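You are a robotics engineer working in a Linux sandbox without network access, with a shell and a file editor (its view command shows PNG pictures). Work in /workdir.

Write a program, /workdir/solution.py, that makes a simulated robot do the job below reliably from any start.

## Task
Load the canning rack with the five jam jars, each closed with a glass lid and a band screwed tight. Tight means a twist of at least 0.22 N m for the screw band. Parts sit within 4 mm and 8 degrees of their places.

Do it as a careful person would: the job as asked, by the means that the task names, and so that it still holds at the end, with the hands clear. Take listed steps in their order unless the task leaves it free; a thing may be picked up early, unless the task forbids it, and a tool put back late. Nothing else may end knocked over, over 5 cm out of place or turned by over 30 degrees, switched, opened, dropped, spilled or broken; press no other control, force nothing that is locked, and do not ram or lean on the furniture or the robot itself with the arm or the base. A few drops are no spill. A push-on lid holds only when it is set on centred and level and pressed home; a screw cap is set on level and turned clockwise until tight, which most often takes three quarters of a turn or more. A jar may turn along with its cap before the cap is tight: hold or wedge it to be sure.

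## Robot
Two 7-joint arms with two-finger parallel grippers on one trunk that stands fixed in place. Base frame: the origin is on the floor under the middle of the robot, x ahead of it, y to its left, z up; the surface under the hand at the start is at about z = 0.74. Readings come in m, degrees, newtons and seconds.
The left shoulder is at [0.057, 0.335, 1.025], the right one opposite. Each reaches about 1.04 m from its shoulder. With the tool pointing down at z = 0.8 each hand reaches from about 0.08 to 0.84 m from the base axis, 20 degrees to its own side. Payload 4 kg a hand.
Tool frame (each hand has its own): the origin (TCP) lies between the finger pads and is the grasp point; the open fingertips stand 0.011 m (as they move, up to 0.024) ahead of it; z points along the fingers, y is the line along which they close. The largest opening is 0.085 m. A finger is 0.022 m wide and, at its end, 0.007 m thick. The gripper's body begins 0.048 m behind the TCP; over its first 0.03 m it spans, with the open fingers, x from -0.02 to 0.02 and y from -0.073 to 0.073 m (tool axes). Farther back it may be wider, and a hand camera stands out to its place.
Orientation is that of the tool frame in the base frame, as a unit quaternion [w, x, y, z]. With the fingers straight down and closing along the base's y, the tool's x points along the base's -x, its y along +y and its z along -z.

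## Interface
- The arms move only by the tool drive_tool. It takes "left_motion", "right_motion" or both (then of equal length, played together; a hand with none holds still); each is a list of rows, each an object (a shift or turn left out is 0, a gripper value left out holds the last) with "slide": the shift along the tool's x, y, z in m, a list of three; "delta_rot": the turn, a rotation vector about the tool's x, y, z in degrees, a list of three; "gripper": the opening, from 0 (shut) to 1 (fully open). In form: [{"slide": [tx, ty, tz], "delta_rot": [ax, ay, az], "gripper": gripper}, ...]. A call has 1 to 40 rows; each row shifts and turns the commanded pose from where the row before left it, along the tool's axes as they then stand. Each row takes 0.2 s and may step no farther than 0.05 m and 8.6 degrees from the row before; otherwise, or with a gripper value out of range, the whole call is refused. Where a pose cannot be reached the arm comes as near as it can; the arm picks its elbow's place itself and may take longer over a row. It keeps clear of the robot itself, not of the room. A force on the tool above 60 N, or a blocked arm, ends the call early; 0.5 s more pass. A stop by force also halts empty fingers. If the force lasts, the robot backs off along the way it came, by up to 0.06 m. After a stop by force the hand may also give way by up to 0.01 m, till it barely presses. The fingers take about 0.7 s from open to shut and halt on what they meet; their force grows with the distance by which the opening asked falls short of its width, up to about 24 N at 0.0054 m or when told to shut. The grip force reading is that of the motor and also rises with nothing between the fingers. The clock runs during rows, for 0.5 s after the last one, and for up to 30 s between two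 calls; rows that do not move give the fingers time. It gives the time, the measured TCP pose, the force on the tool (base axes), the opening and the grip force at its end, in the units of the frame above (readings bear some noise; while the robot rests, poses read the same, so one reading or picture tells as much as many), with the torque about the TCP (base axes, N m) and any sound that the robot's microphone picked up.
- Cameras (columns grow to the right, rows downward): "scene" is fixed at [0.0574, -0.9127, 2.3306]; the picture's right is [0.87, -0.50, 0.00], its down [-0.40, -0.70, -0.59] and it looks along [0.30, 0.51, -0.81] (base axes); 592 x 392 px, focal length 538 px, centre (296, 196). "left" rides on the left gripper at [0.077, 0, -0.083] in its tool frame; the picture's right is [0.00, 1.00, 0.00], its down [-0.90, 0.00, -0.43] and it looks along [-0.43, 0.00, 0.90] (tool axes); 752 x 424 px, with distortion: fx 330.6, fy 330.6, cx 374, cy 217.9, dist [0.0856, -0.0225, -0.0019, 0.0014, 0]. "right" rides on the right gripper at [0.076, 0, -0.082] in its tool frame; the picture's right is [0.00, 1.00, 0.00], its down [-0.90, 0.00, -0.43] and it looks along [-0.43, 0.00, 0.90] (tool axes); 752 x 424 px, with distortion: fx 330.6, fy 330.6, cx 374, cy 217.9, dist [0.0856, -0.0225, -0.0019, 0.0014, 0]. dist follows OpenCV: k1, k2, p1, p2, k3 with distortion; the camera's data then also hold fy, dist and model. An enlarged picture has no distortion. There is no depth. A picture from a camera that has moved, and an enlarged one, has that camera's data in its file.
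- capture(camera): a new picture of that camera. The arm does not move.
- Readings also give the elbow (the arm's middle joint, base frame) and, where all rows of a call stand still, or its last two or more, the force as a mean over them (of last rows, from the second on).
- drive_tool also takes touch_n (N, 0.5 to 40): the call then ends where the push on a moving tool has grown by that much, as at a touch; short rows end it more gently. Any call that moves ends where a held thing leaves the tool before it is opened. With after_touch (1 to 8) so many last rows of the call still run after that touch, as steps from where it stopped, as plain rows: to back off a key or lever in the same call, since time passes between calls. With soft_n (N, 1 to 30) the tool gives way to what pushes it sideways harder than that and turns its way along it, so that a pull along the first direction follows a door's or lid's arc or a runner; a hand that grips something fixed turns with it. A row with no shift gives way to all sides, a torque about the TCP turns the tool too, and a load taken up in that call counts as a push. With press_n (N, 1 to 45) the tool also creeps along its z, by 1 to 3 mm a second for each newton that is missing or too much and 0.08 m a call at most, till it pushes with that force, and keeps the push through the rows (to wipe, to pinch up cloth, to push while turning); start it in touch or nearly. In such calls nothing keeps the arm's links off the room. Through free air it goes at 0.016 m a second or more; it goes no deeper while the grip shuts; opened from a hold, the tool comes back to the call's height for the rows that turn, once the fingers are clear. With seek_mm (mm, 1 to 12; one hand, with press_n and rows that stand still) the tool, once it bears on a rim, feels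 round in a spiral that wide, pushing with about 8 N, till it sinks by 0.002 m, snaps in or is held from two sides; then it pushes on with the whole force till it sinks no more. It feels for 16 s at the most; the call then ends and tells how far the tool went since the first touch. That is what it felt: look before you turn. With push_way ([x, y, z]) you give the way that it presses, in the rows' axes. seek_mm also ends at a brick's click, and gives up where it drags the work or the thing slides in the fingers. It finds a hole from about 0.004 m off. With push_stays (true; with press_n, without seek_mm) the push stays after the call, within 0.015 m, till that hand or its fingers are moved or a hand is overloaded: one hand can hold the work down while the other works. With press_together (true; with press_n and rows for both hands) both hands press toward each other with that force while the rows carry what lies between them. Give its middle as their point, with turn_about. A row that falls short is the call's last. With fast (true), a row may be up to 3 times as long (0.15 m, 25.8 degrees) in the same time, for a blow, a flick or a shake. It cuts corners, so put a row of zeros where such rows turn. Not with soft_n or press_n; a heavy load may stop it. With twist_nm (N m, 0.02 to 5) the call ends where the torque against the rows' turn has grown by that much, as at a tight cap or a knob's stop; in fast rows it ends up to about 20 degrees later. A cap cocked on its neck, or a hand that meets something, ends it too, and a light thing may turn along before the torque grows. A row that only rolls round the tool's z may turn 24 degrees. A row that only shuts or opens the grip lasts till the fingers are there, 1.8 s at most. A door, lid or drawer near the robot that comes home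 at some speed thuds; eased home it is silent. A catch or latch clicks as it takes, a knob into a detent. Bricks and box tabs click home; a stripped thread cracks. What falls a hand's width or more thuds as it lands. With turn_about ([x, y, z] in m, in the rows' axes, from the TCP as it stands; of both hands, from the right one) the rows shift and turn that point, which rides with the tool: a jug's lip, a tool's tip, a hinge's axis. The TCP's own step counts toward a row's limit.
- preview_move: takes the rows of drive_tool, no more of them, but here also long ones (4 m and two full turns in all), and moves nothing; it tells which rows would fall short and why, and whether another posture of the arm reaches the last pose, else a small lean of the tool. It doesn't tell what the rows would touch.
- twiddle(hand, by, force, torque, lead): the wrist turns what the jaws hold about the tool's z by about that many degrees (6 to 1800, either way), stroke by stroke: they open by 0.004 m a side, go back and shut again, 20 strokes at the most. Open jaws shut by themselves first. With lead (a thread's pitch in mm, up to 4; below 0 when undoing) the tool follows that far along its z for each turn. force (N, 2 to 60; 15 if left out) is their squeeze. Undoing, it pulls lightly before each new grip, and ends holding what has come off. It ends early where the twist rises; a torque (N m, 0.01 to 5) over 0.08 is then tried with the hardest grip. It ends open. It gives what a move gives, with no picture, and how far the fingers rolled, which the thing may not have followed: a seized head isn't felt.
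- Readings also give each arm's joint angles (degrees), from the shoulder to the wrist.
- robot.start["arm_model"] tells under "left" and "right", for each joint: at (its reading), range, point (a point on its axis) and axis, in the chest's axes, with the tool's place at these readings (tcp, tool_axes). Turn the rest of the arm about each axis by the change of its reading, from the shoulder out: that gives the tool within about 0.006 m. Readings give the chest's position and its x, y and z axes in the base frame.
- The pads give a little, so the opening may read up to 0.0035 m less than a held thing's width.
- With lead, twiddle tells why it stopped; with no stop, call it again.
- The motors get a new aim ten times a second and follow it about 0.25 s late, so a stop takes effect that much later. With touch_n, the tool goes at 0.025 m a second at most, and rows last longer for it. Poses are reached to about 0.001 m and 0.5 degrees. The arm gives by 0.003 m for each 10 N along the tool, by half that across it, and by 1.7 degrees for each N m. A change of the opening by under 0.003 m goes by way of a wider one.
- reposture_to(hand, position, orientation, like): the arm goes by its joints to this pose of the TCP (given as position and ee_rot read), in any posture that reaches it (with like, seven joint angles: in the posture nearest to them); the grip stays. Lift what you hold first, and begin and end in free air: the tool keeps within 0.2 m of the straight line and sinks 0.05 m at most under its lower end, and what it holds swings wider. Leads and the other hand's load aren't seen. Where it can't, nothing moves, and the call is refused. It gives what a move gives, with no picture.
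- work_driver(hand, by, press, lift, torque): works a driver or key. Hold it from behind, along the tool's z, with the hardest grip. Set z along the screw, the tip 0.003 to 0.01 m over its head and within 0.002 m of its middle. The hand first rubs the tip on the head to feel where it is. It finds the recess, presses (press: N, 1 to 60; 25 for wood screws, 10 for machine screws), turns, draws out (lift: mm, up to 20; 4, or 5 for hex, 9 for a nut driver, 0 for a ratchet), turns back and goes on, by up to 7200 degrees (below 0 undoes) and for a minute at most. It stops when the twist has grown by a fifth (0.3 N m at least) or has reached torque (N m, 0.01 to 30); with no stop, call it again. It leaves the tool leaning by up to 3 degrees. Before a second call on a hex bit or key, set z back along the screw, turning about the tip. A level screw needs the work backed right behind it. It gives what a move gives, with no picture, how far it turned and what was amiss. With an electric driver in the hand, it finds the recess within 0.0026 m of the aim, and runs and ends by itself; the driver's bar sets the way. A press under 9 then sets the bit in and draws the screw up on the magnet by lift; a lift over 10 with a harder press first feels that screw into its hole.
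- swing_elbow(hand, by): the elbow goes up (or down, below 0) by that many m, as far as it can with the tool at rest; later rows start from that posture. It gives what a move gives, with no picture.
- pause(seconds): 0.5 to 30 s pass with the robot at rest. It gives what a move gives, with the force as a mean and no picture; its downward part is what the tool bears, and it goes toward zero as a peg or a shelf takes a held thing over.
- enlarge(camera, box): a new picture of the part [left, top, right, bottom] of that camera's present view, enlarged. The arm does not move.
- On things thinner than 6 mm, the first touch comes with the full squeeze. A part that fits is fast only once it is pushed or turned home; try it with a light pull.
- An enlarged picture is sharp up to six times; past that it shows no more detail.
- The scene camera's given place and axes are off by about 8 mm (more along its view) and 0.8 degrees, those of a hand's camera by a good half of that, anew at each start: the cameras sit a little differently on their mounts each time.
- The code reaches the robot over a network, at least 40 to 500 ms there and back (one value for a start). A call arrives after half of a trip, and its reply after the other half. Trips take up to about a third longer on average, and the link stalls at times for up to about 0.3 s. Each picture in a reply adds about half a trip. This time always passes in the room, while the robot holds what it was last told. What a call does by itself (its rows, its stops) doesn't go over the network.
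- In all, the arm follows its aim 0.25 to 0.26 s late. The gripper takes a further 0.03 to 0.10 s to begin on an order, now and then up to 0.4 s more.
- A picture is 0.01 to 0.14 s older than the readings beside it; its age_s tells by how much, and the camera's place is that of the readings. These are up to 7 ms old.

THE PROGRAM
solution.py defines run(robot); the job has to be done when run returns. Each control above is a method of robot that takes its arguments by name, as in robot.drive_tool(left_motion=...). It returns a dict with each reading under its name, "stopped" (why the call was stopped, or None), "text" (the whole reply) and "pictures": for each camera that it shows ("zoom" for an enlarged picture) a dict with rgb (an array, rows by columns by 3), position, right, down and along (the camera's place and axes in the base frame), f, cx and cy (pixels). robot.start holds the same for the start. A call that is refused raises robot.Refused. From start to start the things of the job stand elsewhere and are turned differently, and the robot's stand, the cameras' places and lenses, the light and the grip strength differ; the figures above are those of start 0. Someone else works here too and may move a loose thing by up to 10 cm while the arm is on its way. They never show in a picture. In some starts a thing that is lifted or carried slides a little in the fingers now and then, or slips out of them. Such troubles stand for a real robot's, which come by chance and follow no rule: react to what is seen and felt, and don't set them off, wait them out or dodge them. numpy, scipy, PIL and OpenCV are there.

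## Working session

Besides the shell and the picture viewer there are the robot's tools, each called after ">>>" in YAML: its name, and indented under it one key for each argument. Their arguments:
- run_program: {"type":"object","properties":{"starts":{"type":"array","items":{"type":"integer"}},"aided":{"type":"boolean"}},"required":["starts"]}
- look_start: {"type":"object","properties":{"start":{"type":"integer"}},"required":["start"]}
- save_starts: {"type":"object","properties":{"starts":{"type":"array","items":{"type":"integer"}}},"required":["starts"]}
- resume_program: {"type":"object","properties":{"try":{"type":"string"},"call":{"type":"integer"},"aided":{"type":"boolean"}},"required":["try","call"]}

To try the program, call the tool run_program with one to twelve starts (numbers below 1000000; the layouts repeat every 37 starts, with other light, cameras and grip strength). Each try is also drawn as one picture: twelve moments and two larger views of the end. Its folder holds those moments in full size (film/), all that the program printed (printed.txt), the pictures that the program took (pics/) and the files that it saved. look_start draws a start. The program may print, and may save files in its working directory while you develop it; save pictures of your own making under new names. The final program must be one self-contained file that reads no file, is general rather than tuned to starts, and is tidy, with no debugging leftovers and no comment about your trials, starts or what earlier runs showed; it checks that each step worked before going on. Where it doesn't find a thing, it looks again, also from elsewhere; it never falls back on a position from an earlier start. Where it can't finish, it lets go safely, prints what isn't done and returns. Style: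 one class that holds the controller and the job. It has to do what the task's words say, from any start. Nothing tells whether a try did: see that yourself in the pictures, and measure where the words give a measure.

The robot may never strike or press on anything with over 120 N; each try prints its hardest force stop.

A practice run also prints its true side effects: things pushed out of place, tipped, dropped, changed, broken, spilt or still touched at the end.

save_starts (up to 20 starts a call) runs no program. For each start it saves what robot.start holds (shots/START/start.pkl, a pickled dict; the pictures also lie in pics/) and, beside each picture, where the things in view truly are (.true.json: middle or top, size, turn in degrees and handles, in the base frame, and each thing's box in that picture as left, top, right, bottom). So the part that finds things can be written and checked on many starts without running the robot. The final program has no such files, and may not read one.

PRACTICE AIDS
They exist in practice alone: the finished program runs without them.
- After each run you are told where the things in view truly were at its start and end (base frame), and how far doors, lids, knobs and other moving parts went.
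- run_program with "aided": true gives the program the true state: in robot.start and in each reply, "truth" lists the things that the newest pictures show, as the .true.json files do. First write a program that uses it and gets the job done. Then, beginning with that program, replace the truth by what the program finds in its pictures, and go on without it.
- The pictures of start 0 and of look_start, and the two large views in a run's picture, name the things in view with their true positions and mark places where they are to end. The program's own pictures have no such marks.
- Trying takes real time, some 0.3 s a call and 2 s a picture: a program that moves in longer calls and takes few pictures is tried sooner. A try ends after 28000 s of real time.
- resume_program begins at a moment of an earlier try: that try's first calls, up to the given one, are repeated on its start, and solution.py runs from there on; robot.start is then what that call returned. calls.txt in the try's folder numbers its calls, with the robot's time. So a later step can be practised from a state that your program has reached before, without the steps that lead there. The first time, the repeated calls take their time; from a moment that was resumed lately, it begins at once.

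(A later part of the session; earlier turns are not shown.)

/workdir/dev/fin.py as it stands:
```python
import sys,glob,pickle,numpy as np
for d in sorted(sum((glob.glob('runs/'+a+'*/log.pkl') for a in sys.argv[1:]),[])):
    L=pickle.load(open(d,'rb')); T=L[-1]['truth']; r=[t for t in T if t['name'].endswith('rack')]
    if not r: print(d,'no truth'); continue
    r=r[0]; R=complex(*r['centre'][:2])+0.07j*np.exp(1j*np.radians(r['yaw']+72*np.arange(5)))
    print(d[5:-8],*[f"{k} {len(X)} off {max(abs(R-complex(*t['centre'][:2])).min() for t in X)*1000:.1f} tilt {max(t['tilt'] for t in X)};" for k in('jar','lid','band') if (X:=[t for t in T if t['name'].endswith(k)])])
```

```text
                                                                                                                                                                                                                                                                                                                                                                                                                                                                                                                                                                                                                                                                                                                                                                                                                                                                                                                                                                                                                                                                                                                                                                                                                                                                                                                                                                                                                                                                                                                                                                                                                                                                                                                                                                             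                                                                                                                                                                                                                                                                                                                                                                                                                                                                                                                                                                                                                                                                                                                                                                      rss 269 cpu 36 left 0

start 29: the program ran to its end; ended at 1025 s after 528 calls; force stops 0; side effects: none; picture: runs/025_start29/film.png
truly, at the start (base frame, m): canning rack middle [0.61, 0.05, 0.757], turned -90.0 degrees; apricot jam jar middle [0.428, 0.113, 0.783], turned -48.0 degrees; glass jar lid middle [0.397, 0.008, 0.748], turned -71.0 degrees; apricot jam jar middle [0.483, 0.372, 0.783], turned 66.0 degrees; glass jar lid middle [0.763, -0.057, 0.748], turned -76.0 degrees; apricot jam jar middle [0.582, 0.228, 0.783], turned -49.0 degrees; glass jar lid middle [0.345, -0.194, 0.748], turned 7.0 degrees; apricot jam jar middle [0.765, 0.235, 0.783], turned -88.0 degrees; glass jar lid middle [0.71, -0.283, 0.748], turned 152.0 degrees; apricot jam jar middle [0.745, 0.341, 0.783], turned -172.0 degrees; glass jar lid middle [0.559, -0.285, 0.748], turned -124.0 degrees; screw band middle [0.758, -0.428, 0.752], turned 99.0 degrees; screw band middle [0.548, -0.424, 0.752], turned -122.0 degrees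; screw band middle [0.635, -0.149, 0.752], turned 86.0 degrees; screw band middle [0.752, -0.164, 0.752], turned -163.0 degrees; screw band middle [0.448, -0.159, 0.752], turned -7.0 degrees
truly, at the end (base frame, m): canning rack middle [0.61, 0.05, 0.757], turned -90.0 degrees; apricot jam jar middle [0.68, 0.052, 0.788], turned 147.0 degrees; glass jar lid middle [0.68, 0.052, 0.832], turned 146.0 degrees; apricot jam jar middle [0.633, 0.117, 0.788], turned 18.0 degrees; glass jar lid middle [0.552, 0.092, 0.832], turned -66.0 degrees; apricot jam jar middle [0.631, -0.017, 0.788], turned -106.0 degrees; glass jar lid middle [0.63, -0.016, 0.832], turned -4.0 degrees; apricot jam jar middle [0.552, 0.091, 0.788], turned -127.0 degrees; glass jar lid middle [0.554, 0.01, 0.832], turned 137.0 degrees; apricot jam jar middle [0.553, 0.009, 0.788], turned 132.0 degrees; glass jar lid middle [0.632, 0.119, 0.832], turned -91.0 degrees; screw band middle [0.553, 0.009, 0.831], turned 137.0 degrees; screw band middle [0.633, 0.117, 0.831], turned -33.0 degrees; screw band middle [0.631, -0.017, 0.831], turned 123.0 degrees; screw band middle [0.552, 0.091, 0.831], turned -103.0 degrees; screw band middle [0.68, 0.052, 0.831], turned -114.0 degrees
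ght and stand in the rack.
                                                                                                                                                                                                                                                                                                                                                                                                                                                                                                                                                                                                                                                                                                                                                                                                                                                                                                                                                                                                                                                                                                                                                                                                                                                                                                                                                                                                                                                                                                                                                                                                                                                                                                                                                                                                                                                                                                                                                                                                                                                                                                                                                                                                                                                                                                                                                                                                                                                                     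                                                                              rss 266 cpu 31 left 0

start 31: the program ran to its end; ended at 1142 s after 568 calls; force stops 0; side effects: none; picture: runs/025_start31/film.png
truly, at the start (base frame, m): canning rack middle [0.6, 0.032, 0.757], turned 180.0 degrees; apricot jam jar middle [0.648, 0.198, 0.783], turned 46.0 degrees; glass jar lid middle [0.853, -0.058, 0.748], turned 153.0 degrees; apricot jam jar middle [0.822, 0.326, 0.783], turned -169.0 degrees; glass jar lid middle [0.4, -0.307, 0.748], turned 70.0 degrees; apricot jam jar middle [0.647, 0.294, 0.783], turned -23.0 degrees; glass jar lid middle [0.522, -0.499, 0.748], turned -154.0 degrees; apricot jam jar middle [0.408, 0.149, 0.783], turned -51.0 degrees; glass jar lid middle [0.422, -0.2, 0.748], turned 74.0 degrees; apricot jam jar middle [0.428, 0.26, 0.783], turned 107.0 degrees; glass jar lid middle [0.629, -0.324, 0.748], turned -15.0 degrees; screw band middle [0.69, -0.194, 0.752], turned 15.0 degrees; screw band middle [0.533, -0.4, 0.752], turned -100.0 degrees; screw band middle [0.694, -0.423, 0.752], turned 127.0 degrees; screw band middle [0.857, -0.236, 0.752], turned 166.0 degrees; screw band middle [0.551, -0.224, 0.752], turned 48.0 degrees
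truly, at the end (base frame, m): canning rack middle [0.6, 0.032, 0.757], turned 180.0 degrees; apricot jam jar middle [0.599, -0.038, 0.788], turned 27.0 degrees; glass jar lid middle [0.532, 0.012, 0.832], turned 143.0 degrees; apricot jam jar middle [0.532, 0.01, 0.788], turned 150.0 degrees; glass jar lid middle [0.64, 0.089, 0.832], turned 56.0 degrees; apricot jam jar middle [0.557, 0.087, 0.788], turned -104.0 degrees; glass jar lid middle [0.558, 0.088, 0.832], turned -134.0 degrees; apricot jam jar middle [0.666, 0.01, 0.788], turned -141.0 degrees; glass jar lid middle [0.666, 0.011, 0.832], turned 8.0 degrees; apricot jam jar middle [0.641, 0.088, 0.788], turned 42.0 degrees; glass jar lid middle [0.6, -0.037, 0.832], turned -6.0 degrees; screw band middle [0.641, 0.088, 0.831], turned 49.0 degrees; screw band middle [0.599, -0.038, 0.831], turned -46.0 degrees; screw band middle [0.557, 0.087, 0.831], turned 172.0 degrees; screw band middle [0.532, 0.01, 0.831], turned -156.0 degrees; screw band middle [0.666, 0.01, 0.831], turned 5.0 degrees
ght and stand in the rack.
                                                                                                                                                                                                                                                                                                                                                                                                                                                                                                                                                                                                                                                                                                                                                                                                                                                                                                                                                                                                                                                                                                                                                                                                                                                                                                                                                    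                                                                                                                                                                                                                                                                                                                                                                                                                                                                                                                                                                                                                                                                                                                                                                                                                                                                                                                                                                                                                                                                                                                                                                                               rss 268 cpu 32 left 0

start 32: the program ran to its end; ended at 1089 s after 606 calls; force stops 0; side effects: none; picture: runs/025_start32/film.png
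truly, at the start (base frame, m): canning rack middle [0.66, 0.1, 0.757], turned -90.0 degrees; apricot jam jar middle [0.56, 0.253, 0.783], turned -2.0 degrees; glass jar lid middle [0.547, -0.065, 0.748], turned -169.0 degrees; apricot jam jar middle [0.718, 0.279, 0.783], turned 19.0 degrees; glass jar lid middle [0.393, -0.01, 0.748], turned -108.0 degrees; apricot jam jar middle [0.826, 0.33, 0.783], turned -142.0 degrees; glass jar lid middle [0.445, -0.198, 0.748], turned -40.0 degrees; apricot jam jar middle [0.826, 0.172, 0.783], turned -38.0 degrees; glass jar lid middle [0.734, -0.2, 0.748], turned 47.0 degrees; apricot jam jar middle [0.662, 0.439, 0.783], turned -7.0 degrees; glass jar lid middle [0.628, -0.193, 0.748], turned 82.0 degrees; screw band middle [0.825, -0.212, 0.752], turned 102.0 degrees; screw band middle [0.427, -0.381, 0.752], turned 115.0 degrees; screw band middle [0.696, -0.093, 0.752], turned -74.0 degrees; screw band middle [0.627, -0.295, 0.752], turned 105.0 degrees; screw band middle [0.785, -0.332, 0.752], turned 148.0 degrees
truly, at the end (base frame, m): canning rack middle [0.66, 0.1, 0.757], turned -90.0 degrees; apricot jam jar middle [0.729, 0.099, 0.788], turned -50.0 degrees; glass jar lid middle [0.681, 0.167, 0.832], turned 69.0 degrees; apricot jam jar middle [0.68, 0.166, 0.788], turned -138.0 degrees; glass jar lid middle [0.728, 0.1, 0.832], turned -115.0 degrees; apricot jam jar middle [0.603, 0.059, 0.788], turned 79.0 degrees; glass jar lid middle [0.682, 0.035, 0.832], turned -60.0 degrees; apricot jam jar middle [0.603, 0.142, 0.788], turned -121.0 degrees; glass jar lid middle [0.604, 0.142, 0.832], turned 69.0 degrees; apricot jam jar middle [0.681, 0.034, 0.788], turned -87.0 degrees; glass jar lid middle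 [0.603, 0.059, 0.832], turned 45.0 degrees; screw band middle [0.603, 0.142, 0.831], turned 172.0 degrees; screw band middle [0.681, 0.034, 0.831], turned 173.0 degrees; screw band middle [0.729, 0.099, 0.831], turned -33.0 degrees; screw band middle [0.68, 0.166, 0.831], turned 61.0 degrees; screw band middle [0.603, 0.059, 0.831], turned 165.0 degrees
ght and stand in the rack.
                                                                                                                                                                                                                                                                                                                                                                                                                                                                                                                                                                                                                                                                                                                                                                                                                                                                                                                                                                                                                                                                                                                                                                                                                                                                                                                                                                                                                                                                                                                                                                                                                                                                                                                                                                                                                                                                                                                                                                                                                                                                                                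                                                                                                                                                                                                                                                                                                                                                                                                                                                   rss 257 cpu 35 left 0

start 33: the program ran to its end; ended at 1187 s after 541 calls; force stops 0; side effects: none; picture: runs/025_start33/film.png
truly, at the start (base frame, m): canning rack middle [0.693, 0.138, 0.757], turned -173.0 degrees; apricot jam jar middle [0.469, 0.356, 0.783], turned 146.0 degrees; glass jar lid middle [0.633, -0.11, 0.748], turned 173.0 degrees; apricot jam jar middle [0.423, 0.078, 0.783], turned -36.0 degrees; glass jar lid middle [0.314, -0.226, 0.748], turned 21.0 degrees; apricot jam jar middle [0.583, 0.368, 0.783], turned -58.0 degrees; glass jar lid middle [0.406, -0.247, 0.748], turned 94.0 degrees; apricot jam jar middle [0.515, 0.012, 0.783], turned 25.0 degrees; glass jar lid middle [0.43, -0.047, 0.748], turned 62.0 degrees; apricot jam jar middle [0.752, 0.316, 0.783], turned -72.0 degrees; glass jar lid middle [0.693, -0.4, 0.748], turned -6.0 degrees; screw band middle [0.612, -0.235, 0.752], turned 2.0 degrees; screw band middle [0.609, -0.428, 0.752], turned -159.0 degrees; screw band middle [0.521, -0.119, 0.752], turned 100.0 degrees; screw band middle [0.504, -0.279, 0.752], turned 35.0 degrees; screw band middle [0.766, -0.21, 0.752], turned -49.0 degrees
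truly, at the end (base frame, m): canning rack middle [0.693, 0.138, 0.757], turned -173.0 degrees; apricot jam jar middle [0.629, 0.108, 0.788], turned -31.0 degrees; glass jar lid middle [0.644, 0.188, 0.832], turned -178.0 degrees; apricot jam jar middle [0.762, 0.124, 0.788], turned -35.0 degrees; glass jar lid middle [0.701, 0.069, 0.832], turned 5.0 degrees; apricot jam jar middle [0.701, 0.069, 0.788], turned -142.0 degrees; glass jar lid middle [0.727, 0.198, 0.832], turned -48.0 degrees; apricot jam jar middle [0.727, 0.199, 0.788], turned -140.0 degrees; glass jar lid middle [0.762, 0.124, 0.832], turned 44.0 degrees; apricot jam jar middle [0.645, 0.188, 0.788], turned -121.0 degrees; glass jar lid middle [0.628, 0.108, 0.832], turned -99.0 degrees; screw band middle [0.727, 0.199, 0.831], turned -98.0 degrees; screw band middle [0.645, 0.188, 0.831], turned -58.0 degrees; screw band middle [0.762, 0.124, 0.831], turned 152.0 degrees; screw band middle [0.701, 0.069, 0.831], turned 70.0 degrees; screw band middle [0.629, 0.108, 0.831], turned 127.0 degrees
ght and stand in the rack.
                                                                                                                                                                                                                                                                                                                                                                                                                                                                                                                                                                                                                                                                                                                                                                                                                                                                                                                                                                                                                                                                                                                                                                                                                                                                                                                                        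                                                                                                                                                                                                                                                                                                                                                                                                                                                                                                                                                                                                                                                                                                                                                                                                                                                                                                                                                                                                                                                                                                                                                                                                           rss 262 cpu 30 left 0

start 34: the program ran to its end; ended at 1394 s after 703 calls; force stops 0; side effects: none; picture: runs/025_start34/film.png
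truly, at the start (base frame, m): canning rack middle [0.61, -0.05, 0.757], turned -90.0 degrees; apricot jam jar middle [0.411, -0.039, 0.783], turned -115.0 degrees; glass jar lid middle [0.418, -0.138, 0.748], turned -155.0 degrees; apricot jam jar middle [0.529, 0.215, 0.783], turned 162.0 degrees; glass jar lid middle [0.894, -0.35, 0.748], turned 118.0 degrees; apricot jam jar middle [0.516, 0.114, 0.783], turned -32.0 degrees; glass jar lid middle [0.54, -0.212, 0.748], turned 157.0 degrees; apricot jam jar middle [0.583, 0.366, 0.783], turned -157.0 degrees; glass jar lid middle [0.524, -0.317, 0.748], turned -2.0 degrees; apricot jam jar middle [0.671, 0.14, 0.783], turned -48.0 degrees; glass jar lid middle [0.682, -0.267, 0.748], turned 143.0 degrees; screw band middle [0.489, -0.411, 0.752], turned -27.0 degrees; screw band middle [0.579, -0.478, 0.752], turned 180.0 degrees; screw band middle [0.706, -0.523, 0.752], turned 118.0 degrees; screw band middle [0.712, -0.364, 0.752], turned 101.0 degrees; screw band middle [0.386, -0.31, 0.752], turned 105.0 degrees
truly, at the end (base frame, m): canning rack middle [0.61, -0.05, 0.757], turned -90.0 degrees; apricot jam jar middle [0.552, -0.01, 0.788], turned 172.0 degrees; apricot jam jar middle [0.63, 0.016, 0.788], turned -90.0 degrees; glass jar lid middle [0.551, -0.091, 0.832], turned 139.0 degrees; apricot jam jar middle [0.552, -0.092, 0.788], turned 137.0 degrees; glass jar lid middle [0.553, -0.01, 0.832], turned 152.0 degrees; screw band middle [0.63, 0.016, 0.831], turned -155.0 degrees; screw band middle [0.552, -0.01, 0.831], turned -113.0 degrees; screw band middle [0.552, -0.092, 0.831], turned -167.0 degrees
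ght and stand in the rack.
                                                                                                                                                                                                                                                                                                                                                                                                                                                                                                                                                                                                                                                                                                                                                                                                                                                                                                                                                                                                                                                                                                                                                                                                                                                                                                                                                                                                                                                                                                                                                                                                                                                                                                                                                                                                                                                                                                                                                                                                                                                                                                                                                                                                                                                                                                                                                                                                                                                                     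                                                                              rss 355 cpu 78 left 0

start 35: the program ran to its end; ended at 1132 s after 564 calls; force stops 0; side effects: none; picture: runs/025_start35/film.png
truly, at the start (base frame, m): canning rack middle [0.607, 0.125, 0.757], turned -92.0 degrees; apricot jam jar middle [0.599, 0.516, 0.783], turned 131.0 degrees; glass jar lid middle [0.765, 0.069, 0.748], turned 159.0 degrees; apricot jam jar middle [0.505, 0.41, 0.783], turned 62.0 degrees; glass jar lid middle [0.517, -0.079, 0.748], turned 81.0 degrees; apricot jam jar middle [0.413, 0.399, 0.783], turned -107.0 degrees; glass jar lid middle [0.353, 0.052, 0.748], turned 1.0 degrees; apricot jam jar middle [0.764, 0.364, 0.783], turned -19.0 degrees; glass jar lid middle [0.775, -0.083, 0.748], turned 147.0 degrees; apricot jam jar middle [0.669, 0.338, 0.783], turned -139.0 degrees; glass jar lid middle [0.822, -0.286, 0.748], turned 47.0 degrees; screw band middle [0.666, -0.339, 0.752], turned -11.0 degrees; screw band middle [0.657, -0.153, 0.752], turned 8.0 degrees; screw band middle [0.64, -0.039, 0.752], turned -108.0 degrees; screw band middle [0.713, -0.247, 0.752], turned -67.0 degrees; screw band middle [0.46, -0.22, 0.752], turned -46.0 degrees
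truly, at the end (base frame, m): canning rack middle [0.607, 0.125, 0.757], turned -92.0 degrees; apricot jam jar middle [0.551, 0.167, 0.788], turned 47.0 degrees; glass jar lid middle [0.625, 0.056, 0.832], turned 123.0 degrees; apricot jam jar middle [0.631, 0.19, 0.788], turned 7.0 degrees; glass jar lid middle [0.632, 0.191, 0.832], turned 77.0 degrees; apricot jam jar middle [0.626, 0.056, 0.788], turned 177.0 degrees; glass jar lid middle [0.677, 0.122, 0.832], turned -8.0 degrees; apricot jam jar middle [0.549, 0.085, 0.788], turned -99.0 degrees; glass jar lid middle [0.552, 0.167, 0.832], turned 146.0 degrees; apricot jam jar middle [0.677, 0.122, 0.788], turned 170.0 degrees; glass jar lid middle [0.549, 0.086, 0.832], turned 44.0 degrees; screw band middle [0.549, 0.085, 0.831], turned 33.0 degrees; screw band middle [0.626, 0.056, 0.831], turned 46.0 degrees; screw band middle [0.677, 0.122, 0.831], turned -91.0 degrees; screw band middle [0.551, 0.167, 0.831], turned -20.0 degrees; screw band middle [0.631, 0.19, 0.831], turned 4.0 degrees
ght and stand in the rack.
                                                                                                                                                                                                                                                                                                                                                                                                                                                                                                                                                                                                                                                                                                                                                                                                                                                                                                                                                                                                                                                                                                                                                                                                                                                                                                                                                     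                                                                                                                                                                                                                                                                                                                                                                                                                                                                                                                                                                                                                                                                                                                                                                                                                                                                                                                                                                                                                                                                                                                                                                                              rss 258 cpu 33 left 0

start 36: the program ran to its end; ended at 1368 s after 605 calls; force stops 0; side effects: none; picture: runs/025_start36/film.png
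truly, at the start (base frame, m): canning rack middle [0.644, 0.065, 0.757], turned -87.0 degrees; apricot jam jar middle [0.658, 0.27, 0.783], turned 52.0 degrees; glass jar lid middle [0.534, -0.101, 0.748], turned 102.0 degrees; apricot jam jar middle [0.36, 0.29, 0.783], turned 48.0 degrees; glass jar lid middle [0.597, -0.203, 0.748], turned -8.0 degrees; apricot jam jar middle [0.556, 0.475, 0.783], turned -13.0 degrees; glass jar lid middle [0.469, -0.02, 0.748], turned -79.0 degrees; apricot jam jar middle [0.738, 0.413, 0.783], turned -37.0 degrees; glass jar lid middle [0.626, -0.288, 0.748], turned 57.0 degrees; apricot jam jar middle [0.56, 0.383, 0.783], turned 40.0 degrees; glass jar lid middle [0.771, -0.421, 0.748], turned 179.0 degrees; screw band middle [0.649, -0.433, 0.752], turned 97.0 degrees; screw band middle [0.528, -0.33, 0.752], turned -18.0 degrees; screw band middle [0.723, -0.136, 0.752], turned -68.0 degrees; screw band middle [0.354, -0.135, 0.752], turned -151.0 degrees; screw band middle [0.837, -0.237, 0.752], turned 169.0 degrees
truly, at the end (base frame, m): canning rack middle [0.644, 0.065, 0.757], turned -87.0 degrees; apricot jam jar middle [0.714, 0.068, 0.788], turned 8.0 degrees; glass jar lid middle [0.668, -0.001, 0.832], turned 75.0 degrees; apricot jam jar middle [0.662, 0.133, 0.788], turned 15.0 degrees; glass jar lid middle [0.662, 0.132, 0.832], turned 44.0 degrees; apricot jam jar middle [0.585, 0.102, 0.788], turned -75.0 degrees; glass jar lid middle [0.715, 0.069, 0.832], turned -88.0 degrees; apricot jam jar middle [0.669, -0.002, 0.788], turned -112.0 degrees; glass jar lid middle [0.59, 0.021, 0.832], turned 40.0 degrees; apricot jam jar middle [0.591, 0.02, 0.788], turned -114.0 degrees; glass jar lid middle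 [0.585, 0.101, 0.832], turned -135.0 degrees; screw band middle [0.591, 0.02, 0.831], turned 133.0 degrees; screw band middle [0.669, -0.002, 0.831], turned 37.0 degrees; screw band middle [0.662, 0.133, 0.831], turned -11.0 degrees; screw band middle [0.714, 0.068, 0.831], turned 58.0 degrees; screw band middle [0.585, 0.102, 0.831], turned -123.0 degrees
ght and stand in the rack.
                                                                                                                                                                                                                                                                                                                                                                                                                                                                                                                                                                                                                                                                                                                                                                                                                                                                                                                                                                                                                                                                                                                                                                                                                                                                                                                                                                                                                                                                                                                                                                                                                                                                                                                                                                                                                                                                                                                                                                                                                                                                                             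                                                                                                                                                                                                                                                                                                                                                                                                                                                      rss 273 cpu 41 left 0
```

```bash
cd /workdir && cp dev/main.py dev/main_v5.py; python dev/sm.py 025 | sed 's/  */ /g; s/the commanded pose is now the measured one//' | cut -c1-170 | grep -v "^ ! .*left the tool\|^{'"; python dev/fin.py 025
```

```text
## runs/025_start20
49 96.5 move touch False [0.5, -0.1, -0.2] short -2.9
70 127.5 move touch False [0.1, 0.1, -0.6] short -2.3
121 245.1 move touch False [-0.2, 0.0, -3.2] short 0.6
131 261.9 locate lid False [ 0.7338 -0.2884 0.74 ] err [32.8 47.6 0. ] tilt 0 yaw -119.0
At 276.0 s: stopped in row 8 (right hand): the held thing left the tool; 
165 310.2 take_stock 12 [('band', 0.92), ('band', 0.92), ('b
177 334.8 move touch False [0.3, 0.4, -1.5] short -3.3
196 363.5 move touch False [0.7, -0.1, -0.3] short 0.8
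242 467.5 move touch False [-0.6, -0.2, -3.3] short -0.1
259 494.2 move touch False [0.2, 0.5, -0.7] short 1.8
279 523.9 move touch False [0.8, 0.2, -0.1] short -0.2
326 632.1 move touch False [0.5, -0.2, -3.9] short 0.8
344 656.6 move touch False [0.4, 0.5, -3.3] short -1.4
362 688.2 move touch False [0.5, 0.0, -0.5] short 2.8
379 717.5 move touch False [0.0, 0.1, -0.6] short 2.0
428 825.6 move touch False [-0.5, 0.0, -4.3] short -1.6
445 853.4 move touch False [0.2, -0.3, -3.0] short -2.1
465 889.1 move touch False [-0.4, -0.6, -0.2] short -0.0
484 922.9 move touch False [-0.3, 0.4, 0.2] short -1.5
532 1032.5 move touch False [0.0, -0.9, -3.2] short 0.9
twist [(1, 0.47), (1, 0.72), (1, 0.58), (1, 0.44), (1, 0.49)]
dz {'lid': [0.2, 1.4, 2.0, 0.4, 2.0], 'band': [0.3, -0.4, -0.1, -0.5, -0.5], 'closed': [0.2, -0.1, -0.2, -0.2, 0.2]}
## runs/025_start27
34 65.9 take_stock 14 [('band', 0.92), ('band', 0.9), ('band
64 120.2 move touch False [0.0, 0.0, -0.9] short -0.7
83 147.8 move touch False [-0.2, -0.2, -0.4] short 0.1
135 267.4 move touch False [0.7, -0.7, -2.5] short -2.6
151 295.4 move touch False [-0.2, -0.8, -3.0] short -0.4
At 315.6 s: stopped in row 7 (left hand): the held thing left the tool; 
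188 351.7 take_stock 12 [('band', 0.91), ('band', 0.9), ('ba
199 375.3 move touch False [-0.8, 0.0, -0.1] short -1.5
221 410.4 move touch False [0.6, -0.5, -0.4] short 0.4
267 521.0 move touch False [0.7, 0.0, -4.2] short 0.4
285 544.9 move touch False [-0.3, -0.6, -1.9] short -2.6
305 576.2 move touch False [-0.1, 0.9, -0.8] short -0.4
324 610.0 move touch False [0.0, -0.4, 0.7] short -2.2
375 728.2 move touch False [-0.4, -0.3, -4.5] short -0.9
395 754.2 move touch False [0.9, -0.8, -3.1] short 1.5
417 787.2 move touch False [-0.1, -0.1, -0.6] short -1.7
438 817.4 move touch False [0.9, 0.0, -1.1] short -1.7
442 822.0 move touch True [-0.6, 0.1, -0.1] short 14.8
503 972.9 move touch False [0.8, -0.4, -3.3] short 1.0
523 999.3 move touch False [0.8, 0.8, -2.6] short 0.3
543 1029.2 move touch False [0.4, -0.3, -1.2] short 1.0
560 1060.0 locate lidded jar False [0.419 0.1408 0.74 ] err [-1. 0.8 0. ] tilt 0 yaw -46.0
563 1062.7 locate lidded jar False [0.419 0.1408 0.74 ] err [-1. 0.8 0. ] tilt 0 yaw -46.0
 ! 564 attempt/put_band_on/put/aim_at/sight/carry/rise drive_tool ['right hand out of reach, approached as far as the arm can: row 5 (row 5: joint 6 at its end (1 is at t
At 1064.8 s: the right hand fell short of its aim
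568 1081.2 move touch False [0.4, -0.2, 0.3] short -2.3
587 1113.9 take_stock 2 [('band', 0.92), ('lidded jar', 0.81
599 1137.9 move touch False [0.3, 0.4, -1.0] short -0.1
601 1140.7 move touch True [0.2, -0.2, 0.6] short 15.5
664 1298.2 move touch False [0.7, 0.6, -3.8] short 0.7
twist [(1, 0.54), (1, 0.52), (1, 0.47), (5, 0.42), (5, 0.77)]
dz {'lid': [1.3, 1.0, 2.5, 0.9, 0.4], 'band': [-0.6, 0.1, -0.3, 5.0, 5.8], 'closed': [0.3, 0.1, 0.4, 0.4, 0.1]}
## runs/025_start28
39 85.6 locate lid False [ 0.5835 -0.3061 0.74 ] err [62.5 74.9 0. ] tilt 0 yaw -147.0
55 111.8 move touch False [0.6, 0.2, -0.7] short -2.5
73 143.9 move touch False [-0.3, 0.7, -0.1] short -1.6
117 260.2 move touch False [-0.9, -0.2, -3.2] short 1.3
136 292.6 move touch False [-0.1, -0.7, -1.7] short -1.0
157 327.5 move touch False [-0.2, -0.1, -0.7] short 1.3
205 442.7 move touch False [0.7, -0.1, -3.6] short -1.0
223 472.1 move touch False [0.4, -0.1, -2.5] short -0.1
242 506.9 move touch False [-0.5, -0.4, -0.7] short 0.9
262 541.3 move touch False [0.9, -0.2, -0.8] short 2.4
310 658.8 move touch False [-0.5, -0.7, -3.5] short -1.0
330 693.0 move touch False [0.1, 0.6, -2.3] short -1.1
350 728.1 move touch False [-0.3, -0.2, -0.2] short 1.8
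369 762.5 move touch False [0.1, 0.8, -0.6] short -0.9
420 885.8 move touch False [0.8, -0.3, -3.1] short 0.0
441 922.2 move touch False [-0.2, 0.4, -3.1] short 0.1
461 960.9 move touch False [-0.7, 0.4, -0.3] short 0.0
477 992.5 locate lidded jar False [0.419 0.138 0.74 ] err [ 0. -1. 0.] tilt 0 yaw 76.0
480 996.4 locate lidded jar False [0.419 0.138 0.74 ] err [ 0. -1. 0.] tilt 0 yaw 76.0
483 1000.6 locate lidded jar False [0.419 0.138 0.74 ] err [ 0. -1. 0.] tilt 0 yaw 76.0
At 1000.6 s: the lidded jar is not where it was
487 1019.0 move touch False [-0.1, -0.6, -0.4] short 0.9
515 1070.9 take_stock 2 [('band', 0.92), ('lidded jar', 0.72
529 1100.5 move touch False [-0.1, -0.6, 0.3] short 1.8
578 1232.4 move touch False [0.3, -0.4, -3.4] short -0.5
twist [(1, 0.5), (1, 0.49), (1, 0.52), (1, 0.52), (1, 0.54)]
dz {'lid': [0.8, 0.6, 0.5, 0.9, -0.1], 'band': [-0.2, -0.3, -0.3, -0.2, -0.6], 'closed': [0.1, 0.1, 0.2, 0.2, -0.3]}
## runs/025_start29
47 85.1 move touch False [0.3, 0.3, 0.0] short 0.1
63 108.2 locate lidded jar True [0.4298 0.1139 0.74 ] err [1.8 1.9 0. ] tilt 0 yaw -47.0
65 111.6 move touch False [-0.5, -0.2, 0.4] short 0.7
66 113.4 move touch True [0.3, 0.0, -0.6] short 14.6
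123 251.1 move touch False [0.2, 0.1, -2.3] short -0.5
140 274.9 move touch False [0.0, 0.0, -3.3] short -0.3
158 299.7 move touch False [-0.5, 0.1, -0.1] short -1.5
176 330.3 move touch False [0.5, 0.0, 0.7] short -0.5
224 434.6 move touch False [-0.1, 0.5, -3.3] short -0.1
238 457.5 check_grip 4 [-0.0028 -0. 0.0629] 0.6 err [-2.6 0.6 -3.2] tilt 0 yaw 33.0
239 459.6 move touch False [0.3, 0.0, -3.9] short 0.8
241 462.8 move touch True [0.2, 0.0, -3.1] short 17.2
259 490.8 move touch False [-0.6, 0.6, -1.1] short 0.8
274 519.0 move touch False [0.4, 1.7, 0.5] short -0.8
321 626.3 move touch False [-0.6, -0.3, -3.6] short 1.1
336 647.7 move touch False [0.5, 0.1, -2.7] short 0.2
358 681.4 move touch False [0.1, 1.1, -1.0] short -1.6
375 709.8 move touch False [0.5, 0.4, -0.3] short -3.4
422 813.9 move touch False [0.5, -0.4, -4.2] short -0.0
440 843.5 move touch False [-0.6, -0.2, -3.5] short -1.5
457 873.6 move touch False [-0.3, -0.4, -1.0] short -0.1
475 902.0 move touch False [0.2, 0.3, -0.1] short -1.4
518 1006.3 move touch False [1.0, 0.1, -3.5] short -0.1
twist [(3, 0.6), (1, 0.43), (1, 0.46), (1, 0.46), (1, 0.41)]
dz {'lid': [0.5, 0.9, 1.2, 1.3, 0.6], 'band': [5.4, -0.4, -0.3, -0.4, -0.6], 'closed': [0.0, 0.0, 0.1, 0.2, 0.4]}
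## runs/025_start31
48 95.7 move touch False [0.0, 0.1, -0.4] short -0.1
65 130.5 move touch False [-0.2, -0.6, -0.7] short -0.1
67 133.4 move touch True [-0.6, 0.3, 0.1] short 15.0
125 274.5 move touch False [-0.5, 0.6, -4.0] short 1.5
141 298.9 move touch False [0.1, 0.2, -3.1] short 0.5
158 328.8 move touch False [0.1, 0.2, -0.7] short 0.9
177 363.8 move touch False [-0.4, -0.9, -0.2] short 1.6
224 477.4 move touch False [-0.5, 0.2, -4.0] short -1.2
243 503.1 move touch False [-0.2, 0.4, -2.7] short 1.4
263 537.8 move touch False [-0.3, 0.5, -1.6] short -0.8
282 569.3 move touch False [0.0, -0.5, -0.3] short 0.5
334 685.3 move touch False [0.2, 0.3, -3.8] short 0.7
355 718.9 move touch False [0.4, 0.2, -3.7] short 0.1
373 751.0 move touch False [-1.0, 0.5, -0.2] short 2.5
392 783.6 move touch False [-1.0, -0.2, -0.1] short -2.6
444 898.6 move touch False [0.3, 0.9, -3.7] short 0.2
462 931.6 move touch False [0.0, 0.6, -2.4] short 1.6
484 970.9 move touch False [-0.2, 0.5, 0.0] short 2.6
505 1005.6 move touch False [0.0, -0.5, -0.2] short -1.2
557 1121.5 move touch False [1.5, -0.5, -4.1] short 0.4
twist [(3, 0.43), (1, 0.43), (1, 0.51), (1, 0.5), (1, 0.42)]
dz {'lid': [0.9, 0.2, 1.4, 0.6, 0.9], 'band': [5.2, -0.6, -1.0, -0.6, -0.6], 'closed': [0.2, 0.2, -0.2, 0.3, 0.3]}
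## runs/025_start32
46 87.1 move touch False [-0.4, 0.3, -3.0] short -0.3
65 110.0 move touch False [0.7, 0.1, -0.8] short 1.0
86 142.8 move touch False [1.3, 0.4, 0.3] short -0.5
89 145.8 move touch True [0.1, 0.0, -0.2] short 22.1
96 152.4 move touch False [-0.7, 0.8, 0.2] short -0.4
97 153.9 move touch True [-0.4, -0.1, -0.3] short 22.9
102 159.1 locate lidded jar True [0.4168 0.1395 0.74 ] err [-3.2 -0.5 0. ] tilt 0 yaw -21.0
104 162.3 move touch False [0.0, -0.3, -0.2] short -1.4
157 277.0 move touch False [-0.9, 0.1, -3.5] short -1.8
174 300.2 move touch False [0.5, -0.6, -2.1] short 2.6
192 323.6 move touch False [0.5, 1.0, -0.4] short 0.3
213 356.6 move touch False [0.1, 0.8, -0.5] short -1.7
215 359.2 move touch True [-0.2, -1.0, -0.9] short 14.3
268 483.5 move touch False [0.4, 0.1, -3.4] short 1.2
285 505.6 move touch False [0.5, -0.8, -3.4] short 1.7
302 530.7 move touch False [-0.8, -0.2, -0.5] short 1.6
323 560.8 move touch False [-0.6, 0.4, -0.3] short 2.3
326 563.6 move touch True [0.6, 0.4, 1.1] short 22.8
333 570.2 move touch False [0.0, -0.4, -0.6] short -0.1
379 671.1 move touch False [-0.8, -1.1, -2.7] short -1.0
401 703.8 move touch False [0.0, 0.5, -3.1] short -1.6
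419 732.5 move touch False [0.1, 1.1, -1.4] short 1.6
440 761.6 move touch False [-1.1, 1.1, -0.4] short 0.3
490 867.2 move touch False [-0.4, -0.2, -2.7] short 2.2
510 902.9 move touch False [0.8, 0.0, -2.5] short -1.5
528 932.6 move touch False [0.2, 0.1, 0.3] short 0.8
546 959.8 move touch False [-0.6, -0.8, 0.0] short 1.3
593 1066.2 move touch False [0.9, -0.2, -3.4] short -1.5
twist [(1, 0.52), (3, 0.44), (1, 0.67), (1, 0.43), (1, 0.48)]
dz {'lid': [1.2, 1.2, 0.6, 1.0, 0.7], 'band': [-0.8, 4.4, -0.3, -0.2, -1.1], 'closed': [0.4, 0.2, 0.2, 0.3, -0.0]}
## runs/025_start33
46 97.8 move touch False [-0.3, -0.1, -0.3] short 1.4
64 130.0 move touch False [0.2, 0.0, -0.5] short 0.2
110 250.7 move touch False [0.9, 0.4, -4.0] short -1.9
126 280.3 move touch False [0.6, 0.6, -0.1] short 1.1
145 316.4 move touch False [-0.2, -0.2, -0.3] short 0.1
148 320.6 move touch True [0.3, -0.2, -0.1] short 15.2
200 463.4 move touch False [0.2, -0.2, -3.3] short -0.1
219 492.4 move touch False [-0.6, -0.1, -3.2] short 0.4
238 523.2 move touch False [-0.6, 0.9, 0.1] short 1.9
255 557.0 move touch False [0.5, 0.3, -0.7] short -1.0
302 673.6 move touch False [-0.2, 0.2, -3.3] short -0.7
319 708.5 move touch False [0.0, 0.8, -3.1] short -0.3
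328 722.4 locate lid False [ 0.6336 -0.1106 0.74 ] err [88.6 -9.6 0. ] tilt 0 yaw 172.0
345 747.1 move touch False [0.9, 0.7, -0.8] short 0.9
366 786.0 move touch False [0.3, 0.2, 0.0] short 0.7
413 904.1 move touch False [-1.2, -0.3, -3.9] short 1.3
428 928.5 move touch False [-0.8, 0.2, -2.1] short -3.1
446 963.9 move touch False [0.0, 0.0, -0.6] short 1.1
466 999.3 move touch False [0.4, -0.3, -0.3] short -2.8
470 1004.5 move touch True [-0.4, -0.1, 0.2] short 15.6
528 1163.1 move touch False [0.7, 0.0, -3.2] short -0.5
twist [(1, 0.49), (3, 0.5), (1, 0.62), (1, 0.45), (4, 0.51)]
dz {'lid': [1.1, 1.3, 0.5, 1.6, 0.6], 'band': [-0.3, 4.3, -0.4, -0.3, 5.8], 'closed': [0.0, 0.2, 0.0, 0.0, 0.4]}
## runs/025_start34
At 89.2 s: stopped in row 7 (left hand): the held thing left the tool; 
80 154.1 move touch False [-0.5, -0.8, -3.1] short -0.6
83 158.4 move touch True [1.0, -0.2, -2.3] short 26.7
98 180.3 move touch False [0.0, 1.0, -0.5] short 1.8
118 210.9 move touch False [0.3, -0.5, 0.4] short -1.2
122 214.8 move touch True [0.1, 0.8, -0.2] short 22.6
129 222.1 move touch False [-0.3, 0.5, -0.6] short 1.0
133 226.4 move touch True [0.4, 0.2, 0.1] short 14.6
187 363.3 move touch False [-0.6, 0.7, -4.0] short -3.7
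 ! 200 attempt/make_room/set_down/carry/rise drive_tool ['heard: thud'] [-37.9, 17.7, 0.5, 99.9, -0.3, 62.4, 38.4] [41.8, 51.4, -6.9, 49.8, 5.6, 78.8, -2.7]
At 385.1 s: stopped in row 2 (right hand): the held thing left the tool; 
222 423.8 take_stock 11 [('band', 0.93), ('band', 0.92), ('b
231 442.6 take_stock 11 [('band', 0.94), ('band', 0.93), ('b
249 477.4 take_stock 11 [('band', 0.94), ('band', 0.93), ('b
255 498.3 find_fallen jar namespace(kind='jar', foot=array([0.4445, 0.1413, 0.767 ]), axis=array([-0.9237, 0.3831, 0.0035]), score=np.float64(0.8314293709800326))
255 498.3 plan_righting (np.float64(19.65652873359419), 'right', array([ 0.3912, 0.1635, 0.7769, 155.9122, -35. ]), np.float64(54.801158970730924))
264 535.9 check_grip 0 [-0.0414 0. 0.0407] 54.8 err [-0.8 0.2 -2.7] tilt 4 yaw 126.0
265 541.2 move touch False [1.2, 0.5, -2.8] short -1.7
293 585.0 take_stock 12 [('band', 0.93), ('band', 0.92), ('b
304 611.7 move touch False [-0.3, -0.1, -3.0] short 0.2
325 643.3 move touch False [-0.1, 0.7, -0.7] short 1.1
345 677.3 move touch False [-0.6, -0.7, 0.4] short -0.8
347 680.1 move touch True [0.7, -1.0, 0.4] short 14.8
406 818.5 move touch False [-0.2, 0.3, -4.0] short -1.4
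424 845.2 move touch False [0.4, 0.1, -0.4] short 3.6
443 876.3 move touch False [-0.3, 0.1, -0.2] short -0.1
493 990.2 move touch False [0.0, 0.2, -3.3] short -0.9
511 1016.7 move touch False [0.4, -0.9, -1.1] short 0.2
530 1045.3 check_grip 4 [0.0012 0. 0.0201] 1.2 err [-1. 0.2 0.4] tilt 1 yaw 21.0
532 1049.2 move touch False [-0.8, 0.7, -0.3] short -2.6
578 1154.7 move touch False [-0.3, -0.1, -3.4] short -1.1
599 1186.5 move touch False [0.0, 0.8, -2.6] short -1.5
620 1222.4 move touch False [0.0, -0.6, -0.7] short 2.0
640 1255.1 move touch False [0.3, 0.6, -0.4] short -2.5
690 1370.1 move touch False [-0.4, -0.1, -3.8] short -1.0
twist [(3, 0.53), (4, 0.46), (1, 0.77), (1, 0.44), (1, 0.5)]
dz {'lid': [0.7, 0.2, 1.5, 0.3, -0.0], 'band': [4.6, 5.2, -2.3, -0.0, -0.2], 'closed': [-0.3, 0.1, 0.3, 0.5, -0.0]}
## runs/025_start35
48 96.3 move touch False [-0.5, 0.6, -3.3] short -0.4
65 122.8 move touch False [0.5, -0.3, -0.5] short 0.6
81 149.9 move touch False [-0.8, 0.7, 0.3] short -0.7
125 265.0 move touch False [0.3, 0.1, -3.6] short 0.9
142 294.9 move touch False [0.3, 0.3, -2.9] short -1.5
163 325.8 move touch False [0.1, -0.1, -0.8] short -1.1
182 357.6 move touch False [-0.6, 0.1, 0.4] short -2.1
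239 483.6 move touch False [0.4, -0.1, -3.6] short -1.2
254 507.4 move touch False [0.0, -0.1, -2.4] short 1.3
278 542.5 move touch False [0.0, -0.4, -1.3] short 0.5
297 577.1 move touch False [0.6, 0.0, -0.1] short 0.5
342 686.7 move touch False [-0.1, 0.7, -3.6] short 0.6
360 716.8 move touch False [-0.1, -0.9, -3.4] short 0.7
378 748.9 move touch False [1.0, -0.8, -2.0] short 1.4
392 773.5 check_grip 4 [0.0023 0. 0.022 ] 0.0 err [-2.5 -1. 0.6] tilt 0 yaw 118.0
394 777.5 move touch False [0.1, -0.3, -0.6] short 0.4
445 890.5 move touch False [0.4, 0.5, -3.7] short 0.3
465 930.4 move touch False [-0.8, 0.3, -3.6] short -0.5
487 967.3 move touch False [0.3, 0.2, 0.0] short -0.3
505 997.8 move touch False [0.0, 0.2, -0.1] short 2.5
552 1109.9 move touch False [0.4, 0.0, -3.2] short -0.2
twist [(1, 0.43), (1, 0.45), (1, 0.54), (1, 0.51), (1, 0.43)]
dz {'lid': [0.5, 1.5, 0.1, 0.3, 0.2], 'band': [-0.5, -0.6, -0.8, 1.1, -0.2], 'closed': [0.4, 0.0, -0.0, 0.2, 0.1]}
## runs/025_start36
34 79.6 take_stock 14 [('band', 0.92), ('band', 0.88), ('ban
66 153.3 move touch False [0.5, -0.6, -2.7] short -1.3
82 182.0 move touch False [0.0, -0.2, -0.2] short 0.3
102 218.3 move touch False [-0.2, -0.6, -0.1] short -1.6
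106 224.2 move touch True [0.6, 0.5, -1.2] short 15.1
167 396.5 move touch False [0.4, -0.4, -3.4] short -0.3
184 431.4 move touch False [0.6, -0.6, -1.7] short -1.1
201 461.4 move touch False [-0.8, 0.0, -0.5] short -2.3
223 505.6 move touch False [-0.8, -0.2, -1.4] short 0.1
269 628.1 move touch False [0.5, 0.0, -3.2] short 1.0
285 656.4 move touch False [-0.2, 0.2, -3.3] short -1.6
306 692.7 move touch False [0.1, 0.3, 0.1] short 2.1
323 726.3 move touch False [-0.1, 0.5, -0.2] short -0.9
375 857.6 move touch False [-0.2, -0.3, -4.5] short 0.5
393 889.2 move touch False [-0.7, -0.4, -3.0] short 0.9
412 926.0 move touch False [-0.5, 0.9, -0.6] short -2.7
431 962.8 move touch False [0.0, -0.9, -0.3] short -2.6
481 1090.3 move touch False [0.0, 0.0, -4.3] short -1.9
500 1127.3 move touch False [-0.1, 0.4, -3.5] short -0.5
522 1170.0 move touch False [0.6, 0.4, -0.2] short -0.6
543 1208.7 move touch False [0.8, 0.0, 0.0] short -0.7
593 1339.2 move touch False [0.3, -0.8, -4.0] short 1.3
twist [(5, 0.48), (1, 0.45), (1, 0.52), (1, 0.62), (1, 0.53)]
dz {'lid': [0.4, 0.6, 0.8, 1.8, 0.4], 'band': [5.1, -0.3, -0.2, -0.5, -0.3], 'closed': [0.3, 0.1, -0.1, -0.1, 0.0]}
025_start20 jar 5 off 2.0 tilt 0; lid 5 off 2.0 tilt 0; band 5 off 2.0 tilt 0;
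025_start27 jar 5 off 1.4 tilt 0; lid 5 off 1.7 tilt 0; band 5 off 1.4 tilt 0;
025_start28 jar 5 off 2.0 tilt 0; lid 5 off 1.6 tilt 0; band 5 off 2.0 tilt 0;
025_start29 jar 5 off 2.0 tilt 0; lid 5 off 2.5 tilt 0; band 5 off 2.0 tilt 0;
025_start31 jar 5 off 2.5 tilt 0; lid 5 off 2.2 tilt 0; band 5 off 2.5 tilt 0;
025_start32 jar 5 off 1.7 tilt 0; lid 5 off 2.0 tilt 0; band 5 off 1.7 tilt 0;
025_start33 jar 5 off 1.2 tilt 0; lid 5 off 1.7 tilt 0; band 5 off 1.2 tilt 0;
025_start34 jar 5 off 2.2 tilt 0; lid 5 off 2.4 tilt 0; band 5 off 2.2 tilt 0;
025_start35 jar 5 off 1.7 tilt 0; lid 5 off 2.1 tilt 0; band 5 off 1.7 tilt 0;
025_start36 jar 5 off 1.7 tilt 0; lid 5 off 2.1 tilt 0; band 5 off 1.7 tilt 0;
```

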